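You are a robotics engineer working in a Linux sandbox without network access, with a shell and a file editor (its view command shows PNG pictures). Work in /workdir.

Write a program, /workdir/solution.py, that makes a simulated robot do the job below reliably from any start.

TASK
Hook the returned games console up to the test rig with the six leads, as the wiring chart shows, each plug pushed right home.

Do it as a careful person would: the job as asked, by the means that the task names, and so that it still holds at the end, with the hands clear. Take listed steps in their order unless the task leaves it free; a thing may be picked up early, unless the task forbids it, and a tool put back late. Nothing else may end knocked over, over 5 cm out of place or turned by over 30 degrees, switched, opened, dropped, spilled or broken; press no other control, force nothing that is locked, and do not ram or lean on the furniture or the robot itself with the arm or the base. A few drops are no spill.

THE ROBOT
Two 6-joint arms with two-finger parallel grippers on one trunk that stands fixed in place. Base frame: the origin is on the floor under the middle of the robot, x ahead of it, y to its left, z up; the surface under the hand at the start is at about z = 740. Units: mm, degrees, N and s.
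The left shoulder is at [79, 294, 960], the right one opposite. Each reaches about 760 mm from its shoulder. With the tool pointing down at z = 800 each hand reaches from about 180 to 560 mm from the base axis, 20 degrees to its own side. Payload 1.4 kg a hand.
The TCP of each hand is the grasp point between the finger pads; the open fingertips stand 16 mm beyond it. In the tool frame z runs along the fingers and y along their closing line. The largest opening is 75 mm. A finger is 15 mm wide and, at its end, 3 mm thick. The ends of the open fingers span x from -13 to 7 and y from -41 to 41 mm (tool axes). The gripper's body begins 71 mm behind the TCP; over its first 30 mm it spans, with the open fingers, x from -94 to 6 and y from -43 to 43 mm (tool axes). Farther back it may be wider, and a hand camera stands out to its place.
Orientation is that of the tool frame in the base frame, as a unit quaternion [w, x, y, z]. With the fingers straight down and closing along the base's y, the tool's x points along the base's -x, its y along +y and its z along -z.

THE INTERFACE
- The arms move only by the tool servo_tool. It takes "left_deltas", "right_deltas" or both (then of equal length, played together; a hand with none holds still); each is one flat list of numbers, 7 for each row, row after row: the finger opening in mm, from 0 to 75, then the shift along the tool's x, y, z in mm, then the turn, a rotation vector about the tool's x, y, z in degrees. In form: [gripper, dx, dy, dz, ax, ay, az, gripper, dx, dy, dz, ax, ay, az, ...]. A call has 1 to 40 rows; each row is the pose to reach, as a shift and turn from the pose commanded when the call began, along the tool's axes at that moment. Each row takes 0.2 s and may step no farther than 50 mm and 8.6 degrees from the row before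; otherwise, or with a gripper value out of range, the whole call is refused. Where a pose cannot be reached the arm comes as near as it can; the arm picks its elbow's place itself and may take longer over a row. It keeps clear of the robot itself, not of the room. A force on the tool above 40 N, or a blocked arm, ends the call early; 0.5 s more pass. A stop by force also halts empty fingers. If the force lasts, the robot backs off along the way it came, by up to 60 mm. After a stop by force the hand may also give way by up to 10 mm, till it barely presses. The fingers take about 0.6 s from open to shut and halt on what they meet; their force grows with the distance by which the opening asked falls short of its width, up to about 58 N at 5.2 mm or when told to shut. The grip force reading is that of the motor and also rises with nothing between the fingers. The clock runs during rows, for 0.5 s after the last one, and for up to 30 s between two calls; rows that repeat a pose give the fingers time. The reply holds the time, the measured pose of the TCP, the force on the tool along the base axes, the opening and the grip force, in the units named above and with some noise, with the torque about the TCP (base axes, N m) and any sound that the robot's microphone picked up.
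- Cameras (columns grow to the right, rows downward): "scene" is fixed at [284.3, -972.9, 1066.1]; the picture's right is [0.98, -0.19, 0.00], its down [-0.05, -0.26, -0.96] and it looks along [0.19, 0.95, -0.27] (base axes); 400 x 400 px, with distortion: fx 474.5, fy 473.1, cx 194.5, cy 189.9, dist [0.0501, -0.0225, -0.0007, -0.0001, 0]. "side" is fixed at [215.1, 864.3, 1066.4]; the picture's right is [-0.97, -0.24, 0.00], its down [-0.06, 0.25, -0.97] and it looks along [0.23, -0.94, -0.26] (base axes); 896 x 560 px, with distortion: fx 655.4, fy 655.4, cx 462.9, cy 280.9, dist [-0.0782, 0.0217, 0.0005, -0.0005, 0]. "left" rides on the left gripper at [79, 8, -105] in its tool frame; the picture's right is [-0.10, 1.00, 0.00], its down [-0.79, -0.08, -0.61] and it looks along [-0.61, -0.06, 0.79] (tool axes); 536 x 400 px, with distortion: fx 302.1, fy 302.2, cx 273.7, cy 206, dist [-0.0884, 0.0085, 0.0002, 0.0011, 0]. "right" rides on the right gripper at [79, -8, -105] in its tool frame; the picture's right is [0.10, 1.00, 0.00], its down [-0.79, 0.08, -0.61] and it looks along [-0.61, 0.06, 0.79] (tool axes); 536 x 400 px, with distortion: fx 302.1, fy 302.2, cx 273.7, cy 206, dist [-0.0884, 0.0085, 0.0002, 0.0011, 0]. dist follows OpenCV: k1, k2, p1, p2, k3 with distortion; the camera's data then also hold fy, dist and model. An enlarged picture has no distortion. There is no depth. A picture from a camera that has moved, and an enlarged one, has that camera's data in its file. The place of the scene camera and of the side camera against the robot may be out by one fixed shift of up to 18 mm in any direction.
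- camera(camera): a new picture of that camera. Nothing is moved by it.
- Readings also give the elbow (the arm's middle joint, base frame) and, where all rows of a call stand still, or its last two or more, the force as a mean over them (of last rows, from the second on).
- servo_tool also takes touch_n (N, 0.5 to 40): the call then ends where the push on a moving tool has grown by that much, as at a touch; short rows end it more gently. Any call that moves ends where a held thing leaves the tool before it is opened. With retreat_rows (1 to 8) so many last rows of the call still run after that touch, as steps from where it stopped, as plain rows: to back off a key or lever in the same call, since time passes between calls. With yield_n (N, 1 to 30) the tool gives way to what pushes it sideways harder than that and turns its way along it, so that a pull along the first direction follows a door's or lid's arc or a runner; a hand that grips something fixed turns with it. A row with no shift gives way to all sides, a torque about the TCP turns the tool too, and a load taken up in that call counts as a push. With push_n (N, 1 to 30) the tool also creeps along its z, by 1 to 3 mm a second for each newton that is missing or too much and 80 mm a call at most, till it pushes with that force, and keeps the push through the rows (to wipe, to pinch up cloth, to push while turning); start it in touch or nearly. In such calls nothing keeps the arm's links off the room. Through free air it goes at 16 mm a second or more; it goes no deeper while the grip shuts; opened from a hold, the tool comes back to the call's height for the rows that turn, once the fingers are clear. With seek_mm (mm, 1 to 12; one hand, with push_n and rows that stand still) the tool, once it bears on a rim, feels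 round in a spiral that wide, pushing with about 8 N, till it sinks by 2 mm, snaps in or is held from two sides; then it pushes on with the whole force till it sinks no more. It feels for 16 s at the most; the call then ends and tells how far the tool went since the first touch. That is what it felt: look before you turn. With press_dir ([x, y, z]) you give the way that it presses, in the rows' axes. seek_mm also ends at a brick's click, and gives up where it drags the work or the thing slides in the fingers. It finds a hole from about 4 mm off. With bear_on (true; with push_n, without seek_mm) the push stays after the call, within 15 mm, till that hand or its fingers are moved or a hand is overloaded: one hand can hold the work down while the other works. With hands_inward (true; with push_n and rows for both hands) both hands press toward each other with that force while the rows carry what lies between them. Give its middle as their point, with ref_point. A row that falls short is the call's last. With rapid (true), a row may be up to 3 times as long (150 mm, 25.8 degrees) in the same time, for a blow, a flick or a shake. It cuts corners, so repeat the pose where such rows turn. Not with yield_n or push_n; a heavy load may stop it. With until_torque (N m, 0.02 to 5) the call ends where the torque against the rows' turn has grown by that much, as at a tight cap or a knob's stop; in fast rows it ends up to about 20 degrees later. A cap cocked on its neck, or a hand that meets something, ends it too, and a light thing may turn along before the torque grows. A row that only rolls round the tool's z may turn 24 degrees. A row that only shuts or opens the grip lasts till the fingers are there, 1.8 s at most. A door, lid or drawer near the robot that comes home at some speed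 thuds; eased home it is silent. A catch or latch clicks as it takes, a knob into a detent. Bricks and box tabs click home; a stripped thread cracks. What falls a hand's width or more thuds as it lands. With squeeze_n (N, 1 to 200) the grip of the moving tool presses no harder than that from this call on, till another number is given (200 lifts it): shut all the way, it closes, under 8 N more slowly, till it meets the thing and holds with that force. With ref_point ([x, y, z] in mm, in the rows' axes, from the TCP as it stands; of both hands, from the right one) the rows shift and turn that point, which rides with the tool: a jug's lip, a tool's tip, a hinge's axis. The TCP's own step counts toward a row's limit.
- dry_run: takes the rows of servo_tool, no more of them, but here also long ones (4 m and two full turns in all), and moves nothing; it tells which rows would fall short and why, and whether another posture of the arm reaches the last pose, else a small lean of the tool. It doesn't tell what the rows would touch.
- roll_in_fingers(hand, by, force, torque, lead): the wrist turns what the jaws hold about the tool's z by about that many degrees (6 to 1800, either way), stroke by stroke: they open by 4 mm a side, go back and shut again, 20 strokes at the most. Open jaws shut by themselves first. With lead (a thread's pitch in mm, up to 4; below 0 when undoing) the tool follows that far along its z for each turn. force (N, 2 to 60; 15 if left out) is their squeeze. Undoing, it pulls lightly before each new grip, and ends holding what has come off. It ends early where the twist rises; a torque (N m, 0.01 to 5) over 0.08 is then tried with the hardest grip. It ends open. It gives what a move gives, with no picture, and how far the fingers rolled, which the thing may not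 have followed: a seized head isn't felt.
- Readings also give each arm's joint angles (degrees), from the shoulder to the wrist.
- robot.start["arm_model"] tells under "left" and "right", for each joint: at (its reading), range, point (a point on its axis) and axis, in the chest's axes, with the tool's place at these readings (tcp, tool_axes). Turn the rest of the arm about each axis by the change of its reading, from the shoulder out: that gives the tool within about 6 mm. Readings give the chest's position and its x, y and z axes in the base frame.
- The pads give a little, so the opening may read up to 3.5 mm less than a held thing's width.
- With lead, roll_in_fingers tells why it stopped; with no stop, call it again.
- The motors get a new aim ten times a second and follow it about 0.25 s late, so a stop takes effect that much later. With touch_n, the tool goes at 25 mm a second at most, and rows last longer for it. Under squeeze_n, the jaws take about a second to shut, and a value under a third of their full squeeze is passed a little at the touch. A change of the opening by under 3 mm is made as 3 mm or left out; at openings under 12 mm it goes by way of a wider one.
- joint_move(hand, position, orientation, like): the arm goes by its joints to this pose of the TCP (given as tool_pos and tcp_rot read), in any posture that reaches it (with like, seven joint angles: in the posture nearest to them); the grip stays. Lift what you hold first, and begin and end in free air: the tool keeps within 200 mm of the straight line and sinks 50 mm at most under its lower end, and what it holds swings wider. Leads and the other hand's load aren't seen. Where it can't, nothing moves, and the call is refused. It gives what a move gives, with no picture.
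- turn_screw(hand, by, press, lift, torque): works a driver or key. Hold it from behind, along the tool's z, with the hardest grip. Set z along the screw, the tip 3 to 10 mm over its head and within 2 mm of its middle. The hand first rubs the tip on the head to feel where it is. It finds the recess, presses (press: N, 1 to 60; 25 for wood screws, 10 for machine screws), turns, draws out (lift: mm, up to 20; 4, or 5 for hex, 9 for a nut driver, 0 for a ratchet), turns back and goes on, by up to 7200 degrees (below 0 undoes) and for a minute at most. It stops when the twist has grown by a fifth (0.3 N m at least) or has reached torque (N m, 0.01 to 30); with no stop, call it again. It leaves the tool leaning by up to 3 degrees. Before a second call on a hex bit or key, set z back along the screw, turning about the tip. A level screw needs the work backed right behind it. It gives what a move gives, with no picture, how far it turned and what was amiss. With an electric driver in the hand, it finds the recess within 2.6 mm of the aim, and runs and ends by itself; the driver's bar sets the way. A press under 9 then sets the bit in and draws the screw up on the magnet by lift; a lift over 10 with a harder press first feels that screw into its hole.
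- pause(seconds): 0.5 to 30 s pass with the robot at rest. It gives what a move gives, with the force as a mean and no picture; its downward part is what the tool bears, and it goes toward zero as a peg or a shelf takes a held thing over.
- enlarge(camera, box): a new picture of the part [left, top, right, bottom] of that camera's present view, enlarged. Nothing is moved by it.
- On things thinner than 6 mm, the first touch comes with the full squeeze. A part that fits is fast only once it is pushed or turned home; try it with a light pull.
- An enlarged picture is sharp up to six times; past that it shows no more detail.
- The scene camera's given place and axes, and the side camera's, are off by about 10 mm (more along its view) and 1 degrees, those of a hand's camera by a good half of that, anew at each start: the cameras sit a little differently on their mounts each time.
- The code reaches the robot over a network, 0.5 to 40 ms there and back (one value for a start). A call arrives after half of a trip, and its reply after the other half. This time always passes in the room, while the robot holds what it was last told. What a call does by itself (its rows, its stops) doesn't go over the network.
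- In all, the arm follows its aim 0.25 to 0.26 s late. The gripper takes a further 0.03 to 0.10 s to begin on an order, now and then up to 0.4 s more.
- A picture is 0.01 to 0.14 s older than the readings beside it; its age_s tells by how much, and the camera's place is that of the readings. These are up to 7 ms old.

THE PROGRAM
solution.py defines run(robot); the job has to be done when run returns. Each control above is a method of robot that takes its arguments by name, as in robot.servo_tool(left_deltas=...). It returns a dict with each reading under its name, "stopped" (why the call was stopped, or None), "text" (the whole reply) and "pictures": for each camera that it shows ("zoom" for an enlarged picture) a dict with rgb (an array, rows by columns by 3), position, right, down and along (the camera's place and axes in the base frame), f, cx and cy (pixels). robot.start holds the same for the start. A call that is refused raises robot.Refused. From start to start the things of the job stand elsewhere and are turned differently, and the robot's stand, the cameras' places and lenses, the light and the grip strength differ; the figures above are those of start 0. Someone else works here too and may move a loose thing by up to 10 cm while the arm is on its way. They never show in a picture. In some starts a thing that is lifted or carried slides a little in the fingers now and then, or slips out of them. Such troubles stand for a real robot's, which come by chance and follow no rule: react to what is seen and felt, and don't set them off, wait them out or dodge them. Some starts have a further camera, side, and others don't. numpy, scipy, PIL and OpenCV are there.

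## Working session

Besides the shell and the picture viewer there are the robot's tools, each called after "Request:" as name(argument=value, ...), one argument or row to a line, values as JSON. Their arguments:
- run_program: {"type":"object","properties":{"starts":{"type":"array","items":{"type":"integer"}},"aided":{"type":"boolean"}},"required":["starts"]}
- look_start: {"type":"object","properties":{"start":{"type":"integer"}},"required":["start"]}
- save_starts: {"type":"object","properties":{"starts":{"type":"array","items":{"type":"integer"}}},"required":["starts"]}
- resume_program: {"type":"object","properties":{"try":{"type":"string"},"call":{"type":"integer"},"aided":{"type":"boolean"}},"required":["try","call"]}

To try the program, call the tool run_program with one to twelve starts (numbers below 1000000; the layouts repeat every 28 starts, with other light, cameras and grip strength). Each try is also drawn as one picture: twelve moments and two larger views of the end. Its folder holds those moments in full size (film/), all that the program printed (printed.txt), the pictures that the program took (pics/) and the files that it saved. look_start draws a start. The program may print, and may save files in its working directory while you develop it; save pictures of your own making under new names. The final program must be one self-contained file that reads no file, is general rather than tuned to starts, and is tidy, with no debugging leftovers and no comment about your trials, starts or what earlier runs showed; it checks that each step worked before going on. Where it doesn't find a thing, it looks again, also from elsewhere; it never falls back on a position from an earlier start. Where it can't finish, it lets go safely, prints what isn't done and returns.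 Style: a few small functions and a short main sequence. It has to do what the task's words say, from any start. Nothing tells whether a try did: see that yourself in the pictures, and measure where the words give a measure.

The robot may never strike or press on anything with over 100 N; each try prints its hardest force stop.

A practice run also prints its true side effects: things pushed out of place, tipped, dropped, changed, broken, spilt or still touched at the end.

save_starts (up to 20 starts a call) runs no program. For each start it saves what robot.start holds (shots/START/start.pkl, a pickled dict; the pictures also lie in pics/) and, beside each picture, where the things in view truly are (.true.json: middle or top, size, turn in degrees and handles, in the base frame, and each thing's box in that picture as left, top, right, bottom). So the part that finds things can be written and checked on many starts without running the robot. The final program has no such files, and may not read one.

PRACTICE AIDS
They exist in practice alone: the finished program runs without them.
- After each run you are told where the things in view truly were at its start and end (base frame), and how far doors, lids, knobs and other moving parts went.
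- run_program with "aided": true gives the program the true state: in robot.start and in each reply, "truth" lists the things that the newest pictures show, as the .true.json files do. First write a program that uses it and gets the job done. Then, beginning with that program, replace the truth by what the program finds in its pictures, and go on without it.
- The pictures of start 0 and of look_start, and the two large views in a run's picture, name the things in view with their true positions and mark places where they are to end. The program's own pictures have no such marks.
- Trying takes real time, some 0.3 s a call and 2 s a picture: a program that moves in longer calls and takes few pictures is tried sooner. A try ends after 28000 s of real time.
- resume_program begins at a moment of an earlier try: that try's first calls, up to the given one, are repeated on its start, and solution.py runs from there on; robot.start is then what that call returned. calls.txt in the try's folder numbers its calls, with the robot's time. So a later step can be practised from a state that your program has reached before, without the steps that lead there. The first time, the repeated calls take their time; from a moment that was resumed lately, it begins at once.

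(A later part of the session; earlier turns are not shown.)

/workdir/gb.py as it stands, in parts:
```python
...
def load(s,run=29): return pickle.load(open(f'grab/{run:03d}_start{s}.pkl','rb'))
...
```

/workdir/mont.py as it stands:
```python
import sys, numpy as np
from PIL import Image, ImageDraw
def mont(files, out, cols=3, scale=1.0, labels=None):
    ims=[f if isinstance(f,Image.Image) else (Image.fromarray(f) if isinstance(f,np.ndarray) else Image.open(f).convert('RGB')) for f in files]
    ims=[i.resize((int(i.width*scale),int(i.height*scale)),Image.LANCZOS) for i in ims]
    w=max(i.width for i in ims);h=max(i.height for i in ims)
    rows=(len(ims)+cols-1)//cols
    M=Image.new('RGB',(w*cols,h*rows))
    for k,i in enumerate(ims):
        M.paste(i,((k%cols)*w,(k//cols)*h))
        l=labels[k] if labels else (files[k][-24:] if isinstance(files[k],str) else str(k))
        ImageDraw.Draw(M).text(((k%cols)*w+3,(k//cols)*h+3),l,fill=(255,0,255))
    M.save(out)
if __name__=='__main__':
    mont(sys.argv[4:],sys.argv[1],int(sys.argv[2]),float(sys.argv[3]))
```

```bash
cd /workdir; cat src/f_find.py; cat src/h_dock.py
```

```text
def upward(tool):
    """The steepest way up between the fingers, for a millimetre of height."""
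    return (np.array([0, 0, 1]) - tool[2, 1] * tool[:3, 1]) / (1 - tool[2, 1] ** 2)


def let_go(hand):
    """Open the fingers a little and draw them up and away."""
    if hand.grip == 0:
        hand.send(hand.aim, grip=hand.opening + 10, wait=2, may_stop=True)
    if hand.aim[2, 3] < 820:
        clear = pose(30 * unit(upward(hand.aim)) - (6, 0, 0)) @ hand.aim
        hand.send(clear, pose((-14, 0, 850 - clear[2, 3])) @ clear, speed=100, may_stop=True)


def park(hand):
    let_go(hand)
    hand.travel(tool_at((330, hand.sign * 480, 900)), may_stop=True)


# ---------------------------------------------------------------- finding things

def look_from(hand, point, tilt):
    """A view with the open hand at a point, leaning forward by the tilt or as much more as the arm needs."""
    for tool in (tool_at(point, 0, tilt + more) for more in range(0, 30, 4)):
        if hand.can_reach(tool):
            hand.travel(tool, may_stop=True)
            break
    return hand.look()


def squared(view, seen):
    """Where the hand would have to go to reach the origin of a frame that is seen turned, though it stands square."""
    return view.tool[:3, 3] + (seen[:3, 3] - view.tool[:3, 3]) @ seen[:3, :3]


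def note_face(hand, view, socket, seen):
    """Keep the place of the middle of a socket's face, and the turn with which this hand sees it."""
    hand.faces[socket.face] = squared(view, seen) - (0, socket.y, 0)
    hand.turns[socket.face] = pose(-seen[:3, 3]) @ seen


def search_socket(view, socket, guess):
    """The best fit of a socket near the guess or beside it, and the number of marks that agree with it."""
    best = guess, 0
    for z, y in itertools.product((0, 25, -25), (0, -35, 35, -70, 70, -105, 105, -140, 140)):
        fit = fit_socket(view, socket, guess @ pose((0, y, z)), (20, 40, 20, 4, 4, 5), 24)
        best = max(best, fit, key=lambda fit: fit[1])
        if best[1] >= 20:
            break
    return best


def find_face(hand, name, guess):
    """Find the rig's or the console's face round about a guess at its middle.  Tells whether it was found."""
    socket = sorted((socket for socket in SOCKETS if socket.face == name), key=lambda s: -hand.sign * s.y)[1]
    guess = guess + (0, socket.y, 0)
    for x, y, least in ((-115, -40, 17), (-95, 10, 16), (-125, -130, 15),
                        (-125, 60, 15), (-160, -80, 14), (-95, -60, 12)):
        view = look_from(hand, (guess[0] + x, guess[1] + hand.sign * y, 847), 20)
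        seen, count = search_socket(view, socket, pose(guess))
        say(name, 'face', offset(np.eye(4), seen), count)  # DEV
        if count >= least:
            note_face(hand, view, socket, seen)
            return True
    return False


def bench_height(hand):
    """The height of the bench as this hand's motors would read it."""
    return hand.faces["rig"][2] - SOCKET_HEIGHT


def room_before_boxes(hand, points):
    """How far each of these points lies in front of the boxes."""
    console, rig = hand.faces["console"], hand.faces["rig"]
    limit = np.where(abs(points[..., 1] - rig[1]) < 475, rig[0], 999)
    return np.where(abs(points[..., 1] - console[1]) < 160, console[0], limit) - points[..., 0]


def survey(hand, shift=0):
    """Views of the bench on this hand's side, set right by the turn with which the hand sees the boxes."""
    ys = [hand.sign * max(hand.sign * hand.faces["rig"][1] + y + 2 * shift, y / 2 - 25) for y in (440, 255, 70)]
    views = [look_from(hand, (x + shift, y, z), tilt)
             for x, z, tilt, way in ((310, 915, -10, 1), (368, 910, 0, -1), (425, 905, 11, 1)) for y in ys[::way]]
    for view in views:
        view.camera = pose(view.tool[:3, 3]) @ hand.turns["rig"].T @ pose(-view.tool[:3, 3]) @ view.camera
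    return views


def may_be_loose(hand, lead, plug, ports):
    """Whether a plug that is seen there would lie on the open bench, and not in one of the ports."""
    middle = apply(plug, (-lead.body[0] / 2, 0, 0))
    plugged = abs(heading(plug)) < 35 and any(np.linalg.norm((middle - port)[:2]) < 55 for port in ports)
    return middle[0] > 160 and room_before_boxes(hand, middle) > (8 if lead in PLAIN else -12) and not plugged


def loose_plugs(hand, views, lead, ports=()):
    """The likely places of the lead's loose plugs, the likeliest first."""
    found = []
    spots = [spot for view in views for spot in spot_plugs(view, lead, bench_height(hand))]
    for score, plug in sorted(spots, key=lambda spot: -spot[0]):
        same = [spot for spot in found if np.linalg.norm(spot[1][:3, 3] - plug[:3, 3]) < 50]
        score *= np.clip(room_before_boxes(hand, plug[:3, 3]) / 30, 0.3, 1)
        if same:
            same[0][0] += 0.3 * score * (same[0][1][:3, 0] @ plug[:3, 0] > 0.8)
        elif may_be_loose(hand, lead, plug, ports):
            found.append([score, plug])
    found.sort(key=lambda spot: (abs(spot[1][1, 3] - hand.faces["rig"][1]) > 550, -spot[0]))
    say(lead.name, [(round(float(s), 2), *np.r_[p[:2, 3], heading(p)].astype(int).tolist()) for s, p in found[:4]])  # DEV
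    return [plug for _, plug in found]


def both_ends(lead, plugs):
    """The ends of a lead that lies stretched out: the likeliest of these plugs, and the one that goes with it."""
    if not plugs:
        return []
    length = lead.cable + 2 * lead.body[0] + 20
    opposite = plugs[0] @ pose((-length, 0, 0), (0, 0, 180))
    others = [plug for plug in plugs if plug[:3, 0] @ opposite[:3, 0] > 0.5
              and -70 < np.linalg.norm(plug[:3, 3] - plugs[0][:3, 3]) - length < 35]
    return [plugs[0], (others + [opposite])[0]]


def lane(ends):
    """Points along a lead that lies stretched out between these ends."""
    return np.linspace(ends[0][:2, 3], ends[1][:2, 3], 50) if ends else np.zeros((50, 2))


def clearance(taken, point):
    """How far a point lies from the nearest of these points on the bench."""
    return np.linalg.norm(np.reshape(taken, (-1, 2)) - point[:2], axis=1).min(initial=99)


def width_kept(hand, views, lead, own, other):
    """The least share of its width that a lead's cable shows near another's lane: little, where it passes under."""
    spine = np.linspace(*((*own[k], bench_height(hand) + 3) for k in (4, -5)), 400)
    points, shares = spine[:, None] + np.outer(np.arange(-60, 60, 0.75), (1, 0, 0)), [1]
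    near = np.array([clearance(other, point) < 50 for point in spine])
    for view in views:
        colours, seen = view.sample(view.pixel(points))
        rows = seen.all(1) & (abs(spine[:, 1] - view.eye[1]) < 170)
        if (rows & near).sum() > 30:
            like = likeness(colours, lead, np.float32(cv2.medianBlur(np.uint8(colours), 41)))
            widths = (like * (room_before_boxes(hand, points) > 15)).sum(1)
            shares.append(widths[rows & near].min() / (np.percentile(widths[rows], 40) + 1))
    return min(shares)


def crossings(hands, views, ends):
    """The pairs of leads of which the first passes under the second."""
    kept = {(a, b): width_kept(hands[a.hand], views[a.hand], a, lane(ends[a]), lane(ends[b]))
            for a, b in itertools.permutations(LEADS, 2)
            if ends[a] and ends[b] and min(clearance(lane(ends[a]), point) for point in lane(ends[b])) < 12}
    return [(a, b) for a, b in kept if kept[a, b] < min(0.4, kept[b, a] - 0.25)]


# ---------------------------------------------------------------- plugging in

FAR, NEAR, STEADY = (24, (12, 12, 8, 1.5, 1.5, 3)), (8, (4, 4, 4, 0.7, 0.7, 0.7)), (4, (1.5, 1.5, 1.5, 0.3, 0.3, 0.3))
ASKEW = 24, (20, 20, 15, 4, 4, 5)
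SLID = (5, 0.2, 1.5, 2.5, 4, 0.3), steps(range(-13, 14), pitches=range(-15, 16, 3))
TURNED = (1, 0.2, 0.7, 1.5, 3, 0.3), steps(pitches=range(-12, 13, 2))
MAYBE_IN, SURELY_IN, WELL_IN = 0.4, 1.6, 4  # depths of a tip in its hole; at the last the plug stays there by itself
PRESSED = {"console": (16, (8, 3, 2, 0.4, 0.6, 2)), "rig": (12, (4, 3, 2, 0.4, 0.6, 0.6))}


class Dock:
    """A socket and the hand that serves it.  Places are those of the held plug's tip in the socket's frame.

    The motors read the tool's turn wrongly by some degrees.  The face's seen turn tells by how much, so turns are
    reckoned from it, while shifts go along the base's axes, to which the boxes stand square.
    """

    def __init__(self, hand, socket):
        self.hand, self.socket, self.lead = hand, socket, socket.lead
        self.held, self.rest, self.tilt, self.roll = None, None, TILT, 0

    @property
    def origin(self):
        return self.hand.place_of(self.socket)

    @property
    def state(self):
        return self.hand.states[self.socket]

    @state.setter
    def state(self, state):
        self.hand.states[self.socket] = state

    @property
    def turn(self):
        return self.hand.turns[self.socket.face]

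    def plan(self):
        """Lean the hand as much as the arm needs to reach the socket: sideways for a round tip, else forward."""
        for k in range(3):
            self.tilt, self.roll = (TILT, -13 * k * self.hand.sign) if len(self.lead.hole) == 1 else (TILT + 5 * k, 0)
            self.held = np.linalg.inv(hold_on(self.lead, tilt=self.tilt))
            if self.hand.can_reach(self.tool_for((self.lead.tip + 25, 0, 0))):
                break
        say('  plan', self.socket.label, self.tilt, self.roll)  # DEV

    def tip(self):
        return self.held @ pose((self.lead.tip, 0, -self.lead.glow))

    def tool_for(self, place, angles=(0, 0, 0)):
        square = pose(place, np.add(angles, (self.roll, 0, 0))) @ np.linalg.inv(self.tip())
        tool = self.turn @ square
        tool[:3, 3] = self.origin + square[:3, 3]
        return tool

    def where(self):
        square = self.turn.T @ self.hand.tool
        square[:3, 3] = self.hand.tool[:3, 3] - self.origin
        return (square @ self.tip())[:3, 3]

    def frame(self, view):
        """Where the socket appears in a view."""
        return pose(view.tool[:3, 3]) @ self.turn @ pose(self.origin - view.tool[:3, 3])

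    def see(self, reach, spread, least=4, view=None):
        """Look at the face again.  Tells whether enough of its marks were seen."""
        if view is None:
            view = self.hand.look()
            view.hide(apply(view.tool @ self.held, body_corners(self.lead, 0.5)))
        seen, count = fit_socket(view, self.socket, self.frame(view), spread, reach)
        say('  face', offset(self.frame(view), seen), count)  # DEV
        if count >= least:
            note_face(self.hand, view, self.socket, seen)
        return count >= least

    def line_up(self, place, within, tries):
        self.hand.line_up(self.tool_for(place), (18, 0, 0), within, tries)

    def aim(self, place, force=0.0, angles=(0, 0, 0)):
        return self.hand.aim_for(self.tool_for(place, angles), (force, 0, 0), self.tip()[:3, 3])

    def see_held(self, *searches):
        """Find how the plug sits between the pads, by the first of these searches that fits well."""
        hand, held, least = self.hand, self.held, 0.4
        check(grips(hand, self.lead), "the plug has slipped")
        view = hand.look(apply(hand.tool @ held, (-10, 0, 0)), 30)
        for search in searches:
            plug, share = fit_plug(view, self.lead, view.tool @ held, *search, hand.bench, held=True)
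            say('  held', offset(view.tool @ held, plug), share, 'w', hand.opening - self.lead.body[1])  # DEV
            if share > least:
                self.held, least = np.linalg.solve(view.tool, plug), share + 0.15
            if share > 0.6:
                break

    def back_off(self):
        self.hand.send(self.aim((-12, *self.where()[1:])), speed=120)


def inspect(dock):
    """Look at the socket with the open hand.  Gives the depth to which a plug's tip is in it, or None if it's empty."""
    hand, lead, face = dock.hand, dock.lead, dock.socket.face
    for x, y in ((-65, 0), (-85, -30), (-85, 30)):
        view = look_from(hand, dock.origin + (x, y, 68), TILT)
        if dock.see(24, (15, 15, 12, 2, 2, 3), 12, view) or dock.see(12, (5, 5, 5, 1, 1, 1.5), 6, view):
            view = hand.look(dock.origin - (12, 0, 0), 55)
            dock.see(*STEADY, view=view)
            hole = match_mark(view, dock.frame(view), dock.socket, marks(dock.socket)[0], 4, 0.3)
            if hole and hole[2] > 0.92:
                say('  INSPECT', dock.socket.label, dock.state, 'empty', hole[2])  # DEV
                return None
            home = dock.frame(view) @ pose(turn=(dock.roll, 0, 0))
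            plug, share = fit_plug(view, lead, home, (8, 1.2, 1, 2 + abs(dock.roll), 0.8, 2),
                                   steps(range(2 - lead.tip, 2), range(-2, 3), range(-2, 3)), hand.bench)
            say('  INSPECT', dock.socket.label, dock.state, offset(home, plug), share, 'hole', hole and round(float(hole[2]), 2))  # DEV
            if share > 0.63:
                return lead.tip + offset(home, plug)[0]
        elif y == 0 and dock.state != HOME:
            find_face(hand, face, hand.faces[face])
    say('  INSPECT', dock.socket.label, dock.state, 'UNKNOWN')  # DEV
    return None if dock.state == EMPTY else lead.tip


def approach(dock):
    """Bring the lifted plug before its socket, turning it only when well off the boxes."""
    hand, ahead = dock.hand, dock.tool_for((-60, 0, 50))
    hand.send(pose((min(0, ahead[0, 3] - hand.aim[0, 3]), 0, 0)) @ hand.aim, ahead)
    dock.line_up((-35, 0, 28), 3, 4)
    dock.see_held(SLID)
    found = dock.see(*FAR, least=7) or dock.see(*NEAR, least=6) or dock.see(*ASKEW, least=8)
    check(found, "the socket isn't to be seen")
    dock.line_up((-16, 0, 16), 2, 2)
    dock.see(*NEAR)


def come_to(dock, place, within):
    """Line the tip up at a place as the camera sees it."""
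    for _ in range(4):
        dock.line_up(place, within, 4)
        if not dock.see(*STEADY):
            dock.see(*NEAR)
        say('  at', dock.where(), truth_near(dock))  # DEV
        if np.linalg.norm((dock.where() - place)[1:]) < 1.3 * within:
            break


def feel_face(dock):
    """Touch the face over the socket, to learn how far along the camera's line of sight the tip is."""
    come_to(dock, (-10, 0, 8), 1)
    dock.hand.send(dock.aim((2, 0, 8)), dock.aim((3.5, 0, 8), 3), speed=15, wait=1)
    dock.see(*NEAR)
    say('  TOUCH', dock.lead.name, dock.where(), truth_near(dock))  # DEV
    sight = apply(np.linalg.inv(dock.held), dock.hand.mount[:3, 3]) * (1, 0, 1)
    dock.held = dock.held @ pose(-dock.where()[0] * sight / sight[0])
    dock.see_held(TURNED, SLID)
    dock.back_off()


def is_in(dock, depth):
    return dock.where()[0] > depth and np.linalg.norm(dock.where()[1:]) < 3.4


def enter(dock, y, z):
    """Set the tip to the hole with this offset and press lightly."""
    come_to(dock, (-6, y, z), 0.5)
    stroke = [dock.aim((x, y, z)) for x in np.linspace(-6, 0.5, 5)]
    dock.hand.send(*stroke[1:], *(dock.aim((0.5 + force / 5, y, z), force) for force in range(1, 11)), wait=1,
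                   may_stop=True)
    dock.see(*PRESSED[dock.socket.face])
    dock.see_held(TURNED, SLID)
    say('  PECK', (y, z), dock.where(), truth_near(dock))  # DEV


def shove(dock, force, rock):
    """Push for a second while rocking the plug about its tip."""
    place = dock.where() + (3, 0, 0)
    aims = [dock.aim(place, max(5, share * force), swing * rock)
            for share, swing in ((0.55, 1), (1, 1), (1, 0.3), (1, -0.6), (1, -1), (0.55, -0.5), (0, 0))]
    dock.hand.send(*aims, speed=740, may_stop=True)


def push_home(dock):
    """Push ever harder till the plug snaps in, or has come out of the hole."""
    hand = dock.hand
    for force in (15, 21, 27, 33, 39):
        depth = MAYBE_IN if force == 15 else SURELY_IN
        for rock in (2 + force / 25) * np.eye(3):
            shove(dock, force, rock)
            if hand.stopped:
                dock.see(*PRESSED[dock.socket.face])
            say('  shove', force, rock.argmax(), dock.where(), hand.snapped, truth_near(dock))  # DEV
            if hand.snapped or not is_in(dock, depth):
                break
        dock.see(*PRESSED[dock.socket.face])
        say('  PUSH', force, dock.where(), hand.snapped, truth_near(dock))  # DEV
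        if hand.snapped or not is_in(dock, SURELY_IN):
            break
        dock.see_held(TURNED, SLID)


def plug_in(dock):
    """Bring the held plug to its socket and push it till it snaps home or stands well in."""
    hand, pushes, drift = dock.hand, 0, 0
    approach(dock)
    for y, z in ((0, 0), (0, 0), (0, 1.4), (0, -1.2), (1.2, 0), (-1.2, 0)):
        if y == z == 0:
            feel_face(dock)
        enter(dock, y - drift, z)
        miss = dock.where()[1] - y
        drift += 0.6 * miss * (2 < abs(miss) < 8)
        if is_in(dock, MAYBE_IN) and not hand.snapped:
            push_home(dock)
            pushes += 1
        if hand.snapped or pushes == 3 or is_in(dock, WELL_IN):
            break
        dock.back_off()


def grip_again(dock, depth, lower_by):
    """Grip a plug that stands so deep in its socket afresh."""
    dock.plan()
    dock.held, dock.hand.grip = dock.held @ pose((0, 0, lower_by)), dock.lead.body[1] + 16
    dock.line_up((depth - 10, 0, 35), 2, 2)
    dock.see(*NEAR)
    come_to(dock, (depth, 0, 0), 0.8)
    dock.hand.send(dock.hand.aim, grip=0, wait=3)


def push_again(dock, depth):
    grip_again(dock, depth, 0)
    check(grips(dock.hand, dock.lead), "the plug isn't squarely between the fingers")
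    push_home(dock)


def pull_lightly(dock):
    """Try whether a plug is fast, gripping low enough for one that droops."""
    grip_again(dock, dock.lead.tip, 7)
    say('  before pull', dock.where(), dock.hand.opening - dock.lead.body[1], truth_near(dock))  # DEV
    dock.back_off()
    if not dock.see(*PRESSED[dock.socket.face]):
        dock.see(*FAR)
    say('  after pull', dock.where(), dock.hand.opening - dock.lead.body[1], truth_near(dock))  # DEV
    dock.hand.snapped = grips(dock.hand, dock.lead) and is_in(dock, dock.lead.tip - 5)


def serve(dock, work, *arguments):
    """Work on a plug and note how it stands then.  One that won't stay in its socket is laid back on the bench."""
    hand = dock.hand
    hand.snapped = False
    with suppress(Setback):
        work(dock, *arguments)
    if hand.snapped:
        shove(dock, 18, np.zeros(3))  # a plug may snap in a little short of its stop
    hand.relax()
    if hand.snapped:
        dock.state = HOME
    elif is_in(dock, WELL_IN):
        dock.state = STANDING if work is plug_in else DOUBTFUL
    else:
        dock.state = EMPTY
    say('  DONE', dock.state == HOME, dock.state, dock.where())  # DEV
    if dock.state == EMPTY and hand.grip == 0 and hand.opening > 3:
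        put_back(hand, dock.rest)


def truth_near(dock):  # DEV
    found = plugs_true(dock.hand.robot.last, dock.lead.name)  # DEV
    return [np.r_[c, (y + 180) % 360 - 180, t or 0] for c, y, t in found if np.linalg.norm(c - dock.hand.tool[:3, 3]) < 60]  # DEV
```

```bash
cd /workdir; cat src/a_head.py src/b_view.py src/g_pick.py
```

```text
"""Wire the games console to the test rig with the six leads.

Lengths are in mm, angles in degrees, poses are 4 x 4 matrices.  A plug's frame has its origin in the middle of the
body's front, x toward the tip and z up.  A socket's frame has its origin on the box's face, x into the box, z up.
"""
import itertools
from collections import namedtuple
from contextlib import suppress

import cv2
import numpy as np
from PIL import Image, ImageDraw, ImageFont
from scipy.spatial.transform import Rotation

Lead = namedtuple("Lead", "name hand body tip hole cable glow")
Socket = namedtuple("Socket", "face y lead label light_label")

# body: length, width, height; tip: its length; hole: width and height, or a diameter; cable: its length;
# glow: by how much the light on a held plug's upper edge makes it look higher than it is
BLACK = Lead("black", "left", (32, 13, 13), 10, (7.0,), 370, 0)
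RED = Lead("red", "left", (34, 21, 12), 9, (15.6, 6.1), 366, 0.4)
GREEN = Lead("green", "left", (28, 12, 12), 14, (4.9,), 288, 0.4)
WHITE = Lead("white", "right", (32, 17, 10), 9, (13.8, 6.2), 280, 0.8)
BLUE = Lead("blue", "right", (32, 17, 10), 9, (13.8, 6.2), 370, 0.5)
YELLOW = Lead("yellow", "right", (30, 15, 14), 14, (13.5, 9.6), 375, 0.4)
LEADS = (BLACK, RED, GREEN, WHITE, BLUE, YELLOW)
PLAIN = (BLACK, WHITE)

# The wiring chart, with each socket's place along the console's face or along the row of the rig's boxes.
SOCKETS = (
    Socket("console", 115, BLACK, "DC IN", False), Socket("rig", 412, BLACK, "DC OUT", True),
    Socket("console", 69, RED, "VIDEO", False), Socket("rig", 307.2, RED, "VIDEO IN", True),
    Socket("console", 23, GREEN, "AUDIO", False), Socket("rig", 232, GREEN, "AUDIO IN", True),
    Socket("console", -23, WHITE, "USB 1", False), Socket("rig", -210.2, WHITE, "DRIVE", False),
    Socket("console", -69, BLUE, "USB 2", False), Socket("rig", -310, BLUE, "STICK", True),
    Socket("console", -115, YELLOW, "NET", False), Socket("rig", -412, YELLOW, "NET IN", True),
)
LETTER_WIDTH = {" ": 3.26, "I": 3.26, "1": 6.55, "2": 6.55, "T": 7.2, "E": 7.85, "S": 7.85, "V": 7.85, "O": 9.15}
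# Stretches of the console's top edge and ends, which no plug hides: y and z of their middles, and of their normals.
CONSOLE_EDGES = ([(y, 23.9, 0, 1) for y in range(-135, 136, 30)]
                 + [(148.7 * side, z, side, 0) for side in (-1, 1) for z in (-16, -4, 8)])
BENCH = 740
SOCKET_HEIGHT = 34
EMPTY, STANDING, DOUBTFUL, HOME = range(4)  # what is known of a socket: a standing plug is in but hasn't snapped home


class Setback(Exception):
    """A step didn't work out."""


class Crowded(Setback):
    """A plug can't be gripped where it lies."""


def check(condition, trouble, kind=Setback):
    if not condition:
        raise kind(trouble)


# ---------------------------------------------------------------- geometry

def pose(shift=(0, 0, 0), turn=(0, 0, 0)):
    T = np.eye(4)
    T[:3, :3] = Rotation.from_rotvec(np.radians(turn)).as_matrix()
    T[:3, 3] = shift
    return T


def offset(A, B):
    """The shift and turn that lead from pose A to pose B, in A's axes."""
    D = np.linalg.solve(A, B)
    return np.r_[D[:3, 3], np.degrees(Rotation.from_matrix(D[:3, :3]).as_rotvec())]


def moved(T, step):
    return T @ pose(step[:3], step[3:])


def apply(T, points):
    return np.asarray(points, float) @ T[:3, :3].T + T[:3, 3]


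def unit(v):
    return v / (np.linalg.norm(v, axis=-1, keepdims=True) + 1e-12)


def heading(T):
    return np.degrees(np.arctan2(T[1, 0], T[0, 0]))


def roll_of(T):
    return np.degrees(np.arctan2(T[2, 1], T[2, 2]))


def ticks(middle, half, step):
    return middle - step * np.arange(-round(half / step), round(half / step) + 1)


def grid(us, vs):
    return np.meshgrid(np.asarray(us, float), np.asarray(vs, float))


# ---------------------------------------------------------------- pictures

class View:
    """A picture with its camera, and a mask of what hides the scene in it."""

    def __init__(self, picture):
        self.rgb = cv2.GaussianBlur(picture["rgb"].astype(np.float32), (0, 0), 0.6)
        axes = Rotation.from_matrix(np.array([picture[k] for k in ("right", "down", "along")]).T)
        self.camera = pose(picture["position"], np.degrees(axes.as_rotvec()))
        self.focus = np.array([picture["f"], picture.get("fy", picture["f"])])
        self.centre = np.array([picture["cx"], picture["cy"]])
        self.dist = np.asarray(picture.get("dist", np.zeros(5)), float)
        self.clear = np.ones(self.rgb.shape[:2], np.uint8)

    @property
    def eye(self):
        return self.camera[:3, 3]

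    def pixel(self, points):
        d = (points - self.eye) @ self.camera[:3, :3]
        x, y = np.moveaxis(np.clip(d[..., :2] / np.maximum(d[..., 2:], 1), -1.8, 1.8), -1, 0)
        k1, k2, p1, p2, _ = self.dist
        r2 = x * x + y * y
        k = 1 + k1 * r2 + k2 * r2 * r2
        bent = [x * k + 2 * p1 * x * y + p2 * (r2 + 2 * x * x), y * k + 2 * p2 * x * y + p1 * (r2 + 2 * y * y)]
        return np.stack(bent, -1) * self.focus + self.centre

    def scale(self, point):
        """Pixels to the millimetre at that point."""
        return self.focus[0] / ((point - self.eye) @ self.camera[:3, 2])

    def sample(self, pixels):
        """The colours at these pixels, and whether each is a clear sight of the scene."""
        u, v = pixels[..., 0].astype(np.float32), pixels[..., 1].astype(np.float32)
        return (cv2.remap(self.rgb, u, v, cv2.INTER_LINEAR, borderMode=cv2.BORDER_REPLICATE),
                cv2.remap(self.clear, u, v, cv2.INTER_NEAREST) > 0)

    def hide(self, corners):
        """Mask the convex solid with these corners."""
        cv2.fillConvexPoly(self.clear, cv2.convexHull(np.round(self.pixel(corners)).astype(np.int32)), 0)


def solve_pose(view, start, prior, spread, points, pixels, normals, noise):
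    """The pose near the prior at which each model point lies on its pixel, as measured along its normal."""
    def misses(x):
        return ((view.pixel(apply(moved(prior, x), points)) - pixels) * normals).sum(1) / noise

    x = offset(prior, start)
    for width in (30, 10, 5, 3, 2, 2):
        r = misses(x)
        J = np.array([misses(x + 0.01 * e) - r for e in np.eye(6)]).T / 0.01
        weighted = J.T / (1 + (r / width) ** 2)
        x = x - np.linalg.solve(weighted @ J + np.diag(np.power(spread, -2.0)), weighted @ r + x / np.square(spread))
    return moved(prior, x), np.abs(misses(x))



# ---------------------------------------------------------------- picking up

def steps(xs=(0,), ys=(0,), zs=(0,), rolls=(0,), pitches=(0,), yaws=(0,)):
    return np.array(list(itertools.product(xs, ys, zs, rolls, pitches, yaws)), float)


def level(plug):
    return pose(plug[:3, 3], (0, 0, heading(plug)))


def grip_spot(lead, plug):
    return apply(plug, (6 - lead.body[0], 0, 0))


def hold_on(lead, back=-4, opening=0, lean=0, yaw=0, tilt=TILT):
    """The tool's pose in a plug's frame, with the fingertips as low as its underside, so far back from its rear."""
    rise = FINGERTIP - lead.body[2] / 2 + opening / 4 * abs(np.sin(np.radians(lean)))
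    return pose((-lead.body[0] - back, 0, 0), (lean, 0, 0)) @ tool_at((0, 0, rise), yaw, tilt)


def finger_points(tool, opening, height):
    """Points all over the fingers at this pose of the tool, up to that height over their tips."""
    edges = np.vstack([np.linspace(piece[:4], piece[4:], 8) for piece in finger_pieces(opening, 0)])
    points = apply(tool, np.linspace(edges[:, :2], edges[:, 2:], 4).reshape(-1, 3))
    return points[points[:, 2] < points[:, 2].min() + height]


def finger_room(hand, tool, opening):
    """How far the fingers stay from the boxes at this pose of the tool near the bench."""
    return room_before_boxes(hand, finger_points(tool, opening, 62)).min()


def fouls_a_plug(hand, tool, opening):
    """Whether the fingers would come down on a plug in a socket on their way to this pose near the bench."""
    points = finger_points(tool, opening, SOCKET_HEIGHT + 8)
    return any((abs(hand.place_of(socket) - points)[:, :2] < np.multiply(socket.lead.body[:2], (1, 0.5)) + (12, 3))
               .all(1).any() for socket in hand.filled())


def can_pinch(hand, tool, opening):
    return not fouls_a_plug(hand, tool, opening) and all(hand.can_reach(pose((0, 0, z)) @ tool) for z in (0, 90))


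def plan_hold(hand, lead, plug, back, opening, roll, *angles):
    """The hold on a lying plug that leans most nearly by the roll within the arm's reach, and its room to the boxes."""
    options = []
    for lean, yaw, tilt in itertools.product(*angles):
        hold = hold_on(lead, back, opening, roll + lean, yaw, tilt)
        room = finger_room(hand, level(plug) @ hold, opening)
        options.append((abs(lean) + min(1.3 * abs(yaw), 33) + tilt + 3 * max(0, 4 - room), hold, room))
        PX.info[id(hold)] = int(roll + lean), yaw, tilt  # DEV
    for _, hold, room in sorted(options, key=lambda option: option[0]):
        if can_pinch(hand, level(plug) @ hold, opening):
            say('  hold', back, PX.info[id(hold)], room)  # DEV
            return hold, room
    return None, -np.inf


def marked_roll(plug):
    return roll_of(plug) if abs(roll_of(plug)) > 12 else 0


def plan_grip(hand, lead, plug, tilt=TILT):
    if abs(roll_of(plug)) > MOST_LEAN:
        return None, -np.inf
    return plan_hold(hand, lead, plug, -4, lead.body[1] + 16, marked_roll(plug),
                     (0, -6, 6, -12, 12), (0, -12, 12, -22, 22), (tilt, TILT + 10))


def plan_pinch(hand, lead, plug, back=12):
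    return plan_hold(hand, lead, plug, back, 18, np.clip(marked_roll(plug) / 3, -17, 17),
                     (0, -9, 9, -18, 18), (0, -15, 15, 180), (TILT, TILT + 10))


def tool_over(hand, lead, plug, height):
    """The tool's pose at that height over a grip on a plug or a pinch of its cable, kept off the boxes."""
    hold = plan_grip(hand, lead, plug)[0]
    hold = plan_pinch(hand, lead, plug)[0] if hold is None else hold
    check(hold is not None, "the plug is out of reach")
    tool = level(plug) @ hold
    return pose(height * upward(tool) + (min(0, room_before_boxes(hand, plug[:3, 3]) - 45), 0, 0)) @ tool


def fit_rolled(view, lead, plug, bench):
    """A fit near this pose that allows for any roll of the plug and for a wrong distance from the camera."""
    sight = np.r_[unit(apply(np.linalg.inv(level(plug)), view.eye)), 0, 0, 0]
    tries = steps(range(-8, 9, 2), range(-4, 5, 2), rolls=range(-75, 91, 15))
    plug, share = fit_plug(view, lead, level(plug), (14, 8, 10, 60, 3.5, 8),
                           np.vstack([tries + far * sight for far in range(-24, 37, 12)]), bench)
    alike = 90 if len(lead.hole) == 1 else 180
    return plug @ pose(turn=(-alike * round(roll_of(plug) / alike), 0, 0)), share


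def see_lying(hand, lead, plug, span, reach, turn):
    """The pose of a plug that lies within reach and turn of this one, the share of its outline seen, and the view."""
    view = hand.look(apply(plug, (-lead.body[0] / 2, 0, 0)), span)
    yaws = range(-12, 13, 6) if turn > 3 else (0,)
    tries = steps(range(-reach - 2, reach + 3, 2), range(-reach, reach + 1, 2), yaws=yaws)
    tries[:, :3] = tries[:, :3] @ level(plug)[:3, :3].T @ plug[:3, :3]
    seen, share = fit_plug(view, lead, plug, (reach + 2, reach, 5, turn, turn, 2 * turn), tries, hand.bench)
    if share < 0.85:
        other = fit_rolled(view, lead, seen, hand.bench)
        say('  rolled', share, offset(level(seen), other[0]), other[1])  # DEV
        seen, share = other if other[1] > max(share + 0.1, 0.78) else (seen, share)
    say('  plug', seen[:3, 3], heading(seen), int(roll_of(seen)), offset(plug, seen), share)  # DEV
    check(share > 0.45, "no plug is seen there")
    return seen, share, view


def hover(hand, lead, plug, ports):
    """Go over a loose plug that lies about there.  Gives its pose from close by, and whether a cable runs along it."""
    for _ in range(2):
        hand.travel(tool_over(hand, lead, level(plug), 90) @ pose((15, 0, 0)))
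        near = [spot for spot in spot_plugs(hand.look(), lead, bench_height(hand))
                if np.linalg.norm((spot[1] - plug)[:3, 3]) < 60 and may_be_loose(hand, lead, spot[1], ports)]
        plug = max([(0, plug), *near], key=lambda spot: spot[0] + 0.15 * spot[1][:3, 0] @ plug[:3, 0])[1]
        plug, share, view = see_lying(hand, lead, plug, 60, 16, 3.5)
        rear, front = (cable_behind(view, lead, level(end)) for end in (plug, turned_round(lead, plug)))
        say('  tail', rear, len(near), front)  # DEV
        sure = share > 0.9 or share + max(rear, front) - min(rear, front) / 2 > 1.25
        check(sure or share > 0.7, "what lies there isn't the plug")
        check(may_be_loose(hand, lead, plug, ports), "that plug isn't a loose one")
        if sure and rear > front - 0.35:
            hand.grip = lead.body[1] + 30
            hand.line_up(tool_over(hand, lead, plug, 60), (6, 0, -35), 1.5, 1)
            plug, _, view = see_lying(hand, lead, plug, 50, 8, 2)
            return plug, cable_over(view, lead, plug, hand.bench) > 0.45
        plug = turned_round(lead, plug)
    raise Setback("it's unclear which way the plug points")


def lower(hand, goal, down, leeway):
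    """Take the lined-up fingers down to a pose, and on till they bear on the bench."""
    for depth in (-7, 5, 9, 13):
        hand.send(hand.aim_for(pose(depth * down) @ goal), speed=30)
        miss = (hand.tool - goal)[:3, 3] - min(depth, 0) * down
        say('  down', depth, miss @ goal[:3, 1], miss[2])  # DEV
        check(abs(miss @ goal[:3, 1]) < leeway and miss[2] < leeway, "something is in the fingers' way", Crowded)
        if depth > 0 and miss[2] + depth > 2.5:
            break


def close_on(hand, lead, plug, hold, room, opening, leeway):
    """Lower the fingers to the bench at a hold on the plug and shut them.  Gives its pose in the tool's frame."""
    hand.grip, down = opening, (0 if room > 12 else 0.43, 0, 0) - upward(level(plug) @ hold)
    hand.line_up(pose(-18 * down) @ level(plug) @ hold, 35 * down, 1.5, 3)
    plug = see_lying(hand, lead, plug, 36, 6, 1.5)[0]
    lower(hand, level(plug) @ hold, down, leeway)
    held = np.linalg.solve(hand.tool, plug)
    hand.send(hand.aim, grip=0, wait=3)
    say('  width', hand.opening - lead.body[1])  # DEV
    return held


def drag(hand, goal):
    """Draw a pinched cable over the bench to this aim."""
    hand.send(pose((0, 0, 16)) @ hand.aim, pose((0, 0, 16)) @ goal, pose((0, 0, 4)) @ goal, speed=60)
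    check(hand.opening > 0.4, "the cable isn't between the fingers")


def grips(hand, lead):
    return -3 < hand.opening - lead.body[1] < 1


def pick_up(hand, lead, plug, tilt):
    """Take the plug that lies there by its sides.  Gives its pose in the tool's frame."""
    hold, room = plan_grip(hand, lead, plug, tilt)
    check(room > -2, "there is no room for the fingers", Crowded)
    held = close_on(hand, lead, plug, hold, room, lead.body[1] + 16, 6.5)
    check(grips(hand, lead), "the plug isn't squarely between the fingers", Crowded)
    hand.send(pose((0, 0, 75)) @ hand.aim, speed=100)
    middle, way = apply(held, (-lead.body[0] / 2, 0, 0)) * (1, 0, 1), unit(held[:3, 0] * (1, 0, 1))
    return pose(middle + way * lead.body[0] / 2, (0, np.degrees(np.arctan2(-way[2], way[0])), 0))


def laid_flat(hand, aim, plug, place):
    """The aim that lays a plug, taken up with this aim, at a place, and as nearly upright as the hand can turn it."""
    for share in np.linspace(1, 0, 11):
        goal = place @ pose(turn=(-share * marked_roll(plug), 0, 0)) @ np.linalg.solve(level(plug), aim)
        leaning = np.degrees(np.arcsin(abs(goal[2, 1])))
        if leaning < MOST_LEAN and finger_room(hand, goal, 25) > 0 and hand.can_reach(goal):
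            break
    say('  flat', int(roll_of(plug)), share, leaning)  # DEV
    return goal


def put_back(hand, place):
    """Lay the held plug where the tool took it up."""
    off_boxes = pose((-max(0, 80 - room_before_boxes(hand, hand.tool[:3, 3])), 0, 0)) @ hand.aim
    over = pose((min(0, off_boxes[0, 3] - place[0, 3]), 0, 75)) @ place
    raised = pose((0, 0, over[2, 3] - off_boxes[2, 3])) @ off_boxes
    hand.send(off_boxes, raised, over, pose((0, 0, -70)) @ over, speed=120)
```

```bash
cd /workdir; ls runs | tail -5; ls runs/047* | head -30; d=$(ls -d runs/047*/*213* 2>/dev/null | head -1); echo $d; ls $d | head -20
```

```text
047_start209
047_start213
047_start214
047_start235
047_start250
runs/047_start187:
calls.txt
film
film.png
pics
printed.txt
solution.py

runs/047_start189:
calls.txt
film
film.png
pics
printed.txt
solution.py

runs/047_start190:
calls.txt
film
film.png
pics
printed.txt
solution.py

runs/047_start191:
calls.txt
film
film.png
pics
printed.txt

__pycache__
a5.py
ba.py
ba2.py
base.py
core.py
dbg.py
ds.py
ds2.py
ds3.py
ds4.py
ds5.py
dv.py
e1.py
e10.py
e11.py
e12.py
e13.py
e14.py
e14b.py
```

```bash
cd /workdir; cat runs/047_start213/printed.txt | head -30; sed -n '1060,1085p' runs/047_start213/calls.txt | cut -c1-260; cat pf.py; cat mk.sh; cat harness.py
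```

```text
1060 1417.5 s servo_tool
1061 1420.2 s servo_tool
1062 1423.0 s servo_tool
1063 1423.0 s camera
1064 1427.1 s servo_tool
1065 1427.1 s camera
1066 1427.7 s enlarge
1067 1429.7 s servo_tool
1068 1429.7 s camera
1069 1432.1 s servo_tool
1070 1433.0 s servo_tool
1071 1434.3 s servo_tool
1072 1435.7 s servo_tool
1073 1437.1 s servo_tool
1074 1437.1 s camera
1075 1437.9 s enlarge
1076 1440.5 s servo_tool
1077 1440.5 s camera
1078 1441.4 s enlarge
1079 1443.2 s servo_tool
1080 1443.3 s camera
1081 1444.6 s enlarge
1082 1445.3 s camera
1083 1446.5 s enlarge
1084 1447.2 s camera
1085 1448.5 s enlarge
"""pf.py run.start cols scale calls : pictures of a try without a record"""
import sys,glob,numpy as np,cv2,json
from mont import mont
r,s=sys.argv[1].split('.'); d=f'runs/{int(r):03d}_start{s}'
fs=sorted([f for f in glob.glob(d+'/pics/*.png') if '/000_' not in f],key=lambda f:int(f.split('/')[-1].split('_')[0]))
calls=[(int(l.split()[0]),l.split()[1]) for l in open(d+'/calls.txt') if l.split()[-1] in('camera','enlarge')]
assert len(fs)==len(calls),(len(fs),len(calls))
ims=[];lab=[]
for n in eval('['+sys.argv[4]+']'):
    k=max(i for i,c in enumerate(calls) if c[0]<=n); im=cv2.imread(fs[k])[::-1,::-1,::-1]; j=json.load(open(fs[k][:-3]+'json'))
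    ims.append(cv2.resize((255*(im/255)**.8).astype(np.uint8),(536,400),interpolation=cv2.INTER_AREA)); lab.append(f"{calls[k]} {np.int32(j['position'])}")
mont(ims,'tmp/a.png',int(sys.argv[2]),float(sys.argv[3]),lab)
cat src/[a-y]_*.py > core.py
if [ "$1" = final ]; then cat core.py src/z_main.py | grep -v '# DEV$' > solution.py; exit; fi
cat core.py ${1:-src/z_main.py} harness.py > solution.py
if [ -n "$2" ]; then echo "REPLAY=('/workdir/runs/$2',$3)" >> solution.py; fi
python3 -m py_compile solution.py


# ================================================================ dev harness
import sys, pickle, copy, traceback, time as _time
np.set_printoptions(precision=1, suppress=True, linewidth=200)
def _pack(r):
    r = dict(r); r['pictures'] = {k: dict(p, rgb=cv2.imencode('.png', p['rgb'], [cv2.IMWRITE_PNG_COMPRESSION, 1])[1].tobytes()) for k, p in r.get('pictures', {}).items()}
    return r
def _unpack(r):
    r = dict(r); r['pictures'] = {k: dict(p, rgb=cv2.imdecode(np.frombuffer(p['rgb'], np.uint8), 1)) for k, p in r.get('pictures', {}).items()}
    return r
def load_rec(path):
    out = []
    import glob
    for name in sorted(glob.glob(path + '/rec_*.pkl')):
        with open(name, 'rb') as f:
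            while True:
                try: out.append(pickle.load(f))
                except EOFError: break
    return out
class EndOfRecord(BaseException): pass
class FakeRefused(Exception): pass
BUDGET = 2600
class Proxy:
    def __init__(self, robot, replay=None, save=True):
        self.r = robot; self.n = 0; self.i = 0; self.old = []; self.truth = {}; self.info = {}; self.t = 0
        self.Refused = robot.Refused if robot else FakeRefused
        self.f = open('rec_000.pkl', 'wb') if save else None; self.part = 0
        if replay:
            rec = load_rec(replay[0]); self.old = [e for e in rec[1:] if e[0] <= replay[1]]; first = rec[0]; self.start = _unpack(first[3])
        else:
            self.start = robot.start; first = (0, 'start', {}, _pack(robot.start))
        self.put(first)
    def put(self, e):
        if self.f:
            pickle.dump(e, self.f); self.f.flush()
            if self.f.tell() > 25e6: self.f.close(); self.part += 1; self.f = open('rec_%03d.pkl' % self.part, 'wb')
    def __getattr__(self, name):
        def call(**kw):
            if self.i < len(self.old):
                e = self.old[self.i]; self.i += 1; self.n = e[0]
                assert e[1] == name, ('replay differs', e[0], e[1], name)
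                self.put(e)
                if isinstance(e[3], str): raise self.Refused(e[3])
                r = _unpack(e[3])
            else:
                if self.r is None: raise EndOfRecord()
                self.n += 1
                if self.n > BUDGET: say('seated? budget'); raise SystemExit
                try: r = getattr(self.r, name)(**kw)
                except self.Refused as x:
                    self.put((self.n, name, kw, str(x))); print('REFUSED', name, x); raise
                self.put((self.n, name, kw, _pack(r)))
            self.last = r; self.t = r.get('time', self.t)
            return r
        return call
    @property
    def live(self): return self.i >= len(self.old)
_main = run
PX = None
def say(*a):
    print('[%d %.0fs]' % (PX.n, PX.t), *[round(float(x), 2) if isinstance(x, (float, np.floating)) else x for x in a])
def plugs_true(reply, name):
    t = reply.get('truth'); t = t['things'] if isinstance(t, dict) else t or []
    return [(np.array(x['centre']), x.get('yaw', 0) + 90, x.get('tilt')) for x in t if x['name'] == name + ' plug']
def run(robot):
    global PX
    PX = Proxy(robot, globals().get('REPLAY'))
    try: _main(PX)
    except SystemExit: pass
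    except Exception: print(traceback.format_exc())
_say = say
_LOG = []
def say(*a):
    line = '[%d %.0fs] ' % (PX.n, PX.t) + ' '.join(str(round(float(x), 2)) if isinstance(x, (float, np.floating)) else str(x) for x in a)
    line = ' '.join(line.replace('array(', '').replace('np.float64', '').split()).replace('[ ', '[')
    _LOG.append(line)
    if PX.f:
        with open('log.txt', 'a') as f: f.write(line + '\n')
    if not PX.f and globals().get('LOUD') or 'seated' in line: print(line)

class suppress:
    def __init__(self, kind): self.kind = kind
    def __enter__(self): pass
    def __exit__(self, t, v, tb):
        if t and issubclass(t, self.kind):
            say('FAILED', tb.tb_frame.f_code.co_name, v); return True
```

```bash
cd /workdir; python3 pf.py 47.213 3 0.8 '1065,1068,1074,1077,1080,1082'; ls runs/047_start213/pics | grep png | sort -n | awk 'NR>495 && NR<520' | tr '\n' ' '; cat runs/047_start213/printed.txt | wc; sed -n '1176,1190p' runs/047_start213/calls.txt
```

```text
1182_left.png 1183_zoom.png 1184_left.png 1185_zoom.png 1186_left.png 1187_left.png 1188_left.png 1189_left.png 1190_left.png 1191_left.png 1192_left.png 1193_left.png 1194_left.png 1195_left.png 1196_zoom.png 1197_left.png 1198_zoom.png 1199_left.png 1200_zoom.png 1201_left.png 1202_zoom.png 1203_left.png 1204_left.png 1205_left.png       0       0       0
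1176 1491.6 s camera
1177 1491.7 s camera
1178 1491.7 s camera
1179 1491.7 s camera
1180 1491.8 s camera
1181 1491.8 s camera
1182 1494.6 s joint_move
1183 1497.3 s servo_tool
1184 1500.3 s servo_tool
1185 1500.3 s camera
1186 1501.2 s enlarge
1187 1503.4 s servo_tool
1188 1503.4 s camera
1189 1504.3 s enlarge
1190 1506.9 s servo_tool
```

View /workdir/tmp/a.png

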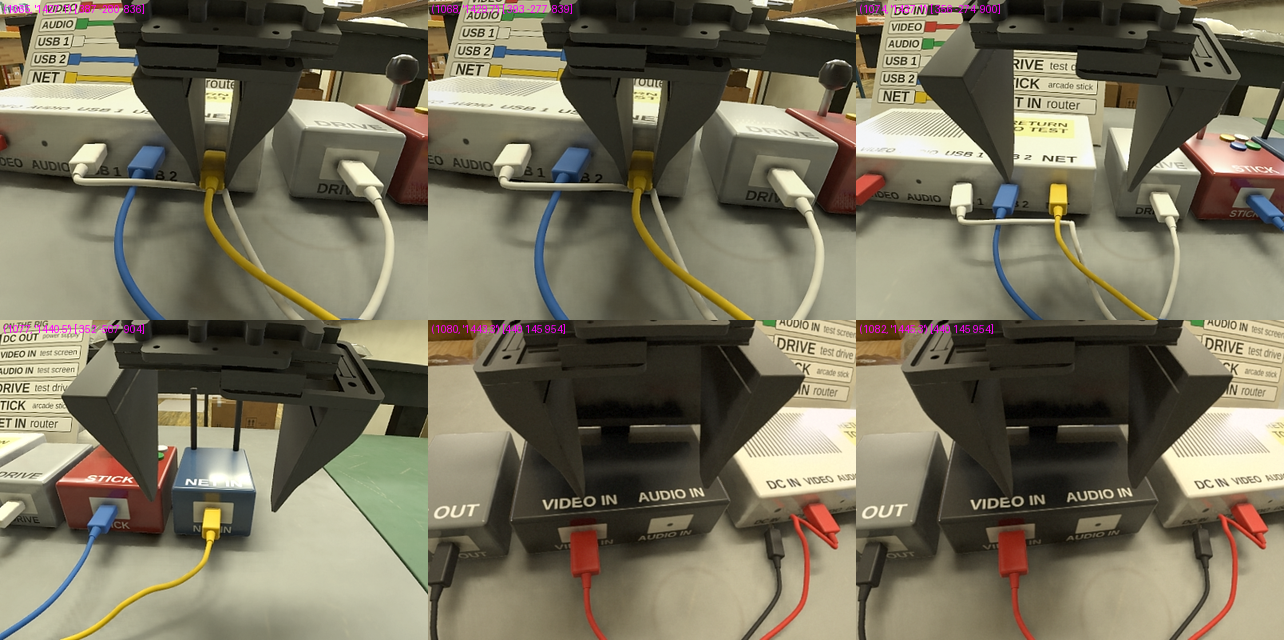

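```bash
cd /workdir; python3 - <<'E'
import glob,json,numpy as np
d='runs/047_start213'
fs=sorted([f for f in glob.glob(d+'/pics/*.png') if '/000_' not in f],key=lambda f:int(f.split('/')[-1].split('_')[0]))
calls=[(int(l.split()[0]),l.split()[1]) for l in open(d+'/calls.txt') if l.split()[-1] in('camera','enlarge')]
last=None
for f,c in zip(fs,calls):
    k=f.split('_')[-1][:-4]
    if k!='zoom':
        if k!=last: print(c,k,np.int32(json.load(open(f[:-3]+'json'))['position']), 'prev', globals().get('p'))
        last=k; p=c
E
grep -n joint_move runs/047_start213/calls.txt
```

```text
(6, '7.5') left [283 340 992] prev None
(35, '35.0') right [ 283 -342  992] prev (32, '31.1')
(79, '97.8') left [354 -66 913] prev (64, '71.4')
(583, '739.5') right [ 351 -176  908] prev (574, '728.8')
(1080, '1443.3') left [440 145 954] prev (1077, '1440.5')
(1308, '1649.6') right [ 352 -176  906] prev (1304, '1644.6')
(1335, '1679.1') left [351 -96 893] prev (1331, '1673.1')
(1488, '1876.9') right [ 338 -160  904] prev (1484, '1871.6')
(1515, '1907.0') left [352 -93 893] prev (1511, '1901.0')
1:1 0.8 s joint_move
3:3 4.0 s joint_move
1182:1182 1494.6 s joint_move
```

```bash
cd /workdir; sed -n '540,586p' runs/047_start213/calls.txt | tr '\n' ';'; python3 pf.py 47.213 4 0.6 '520,530,540,548,555,560,564,567,570,572,574,575'
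```

```text
540 673.6 s servo_tool;541 673.6 s camera;542 677.0 s servo_tool;543 679.7 s servo_tool;544 682.4 s servo_tool;545 685.1 s servo_tool;546 685.1 s camera;547 689.2 s servo_tool;548 689.2 s camera;549 689.7 s enlarge;550 690.6 s servo_tool;551 693.4 s servo_tool;552 696.2 s servo_tool;553 698.9 s servo_tool;554 701.6 s servo_tool;555 701.6 s camera;556 704.8 s servo_tool;557 707.6 s servo_tool;558 710.3 s servo_tool;559 713.0 s servo_tool;560 713.0 s camera;561 717.0 s servo_tool;562 717.0 s camera;563 717.5 s enlarge;564 719.5 s servo_tool;565 719.5 s camera;566 719.9 s enlarge;567 722.0 s servo_tool;568 724.0 s servo_tool;569 726.0 s servo_tool;570 726.0 s camera;571 726.5 s enlarge;572 728.3 s servo_tool;573 728.3 s camera;574 728.8 s camera;575 730.0 s servo_tool;576 731.0 s servo_tool;577 731.7 s servo_tool;578 733.0 s servo_tool;579 734.3 s servo_tool;580 735.0 s servo_tool;581 737.4 s servo_tool;582 739.5 s servo_tool;583 739.5 s camera;584 740.3 s enlarge;585 742.2 s servo_tool;586 742.2 s camera;
```

View /workdir/tmp/a.png

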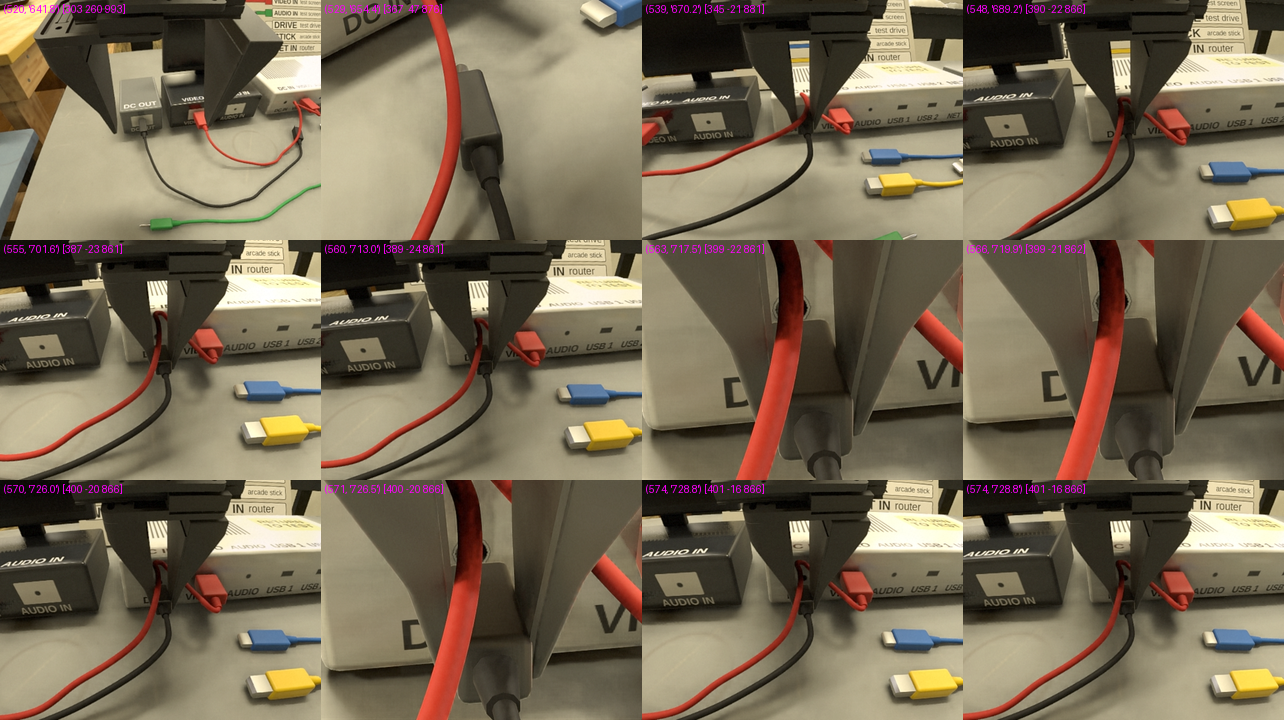

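```bash
cd /workdir; cat > solution.py <<'E'
def run(robot):
    print(robot.start["text"][:1500])
    print(robot.start.get("stopped"))
E
```

```text
(no output)
```

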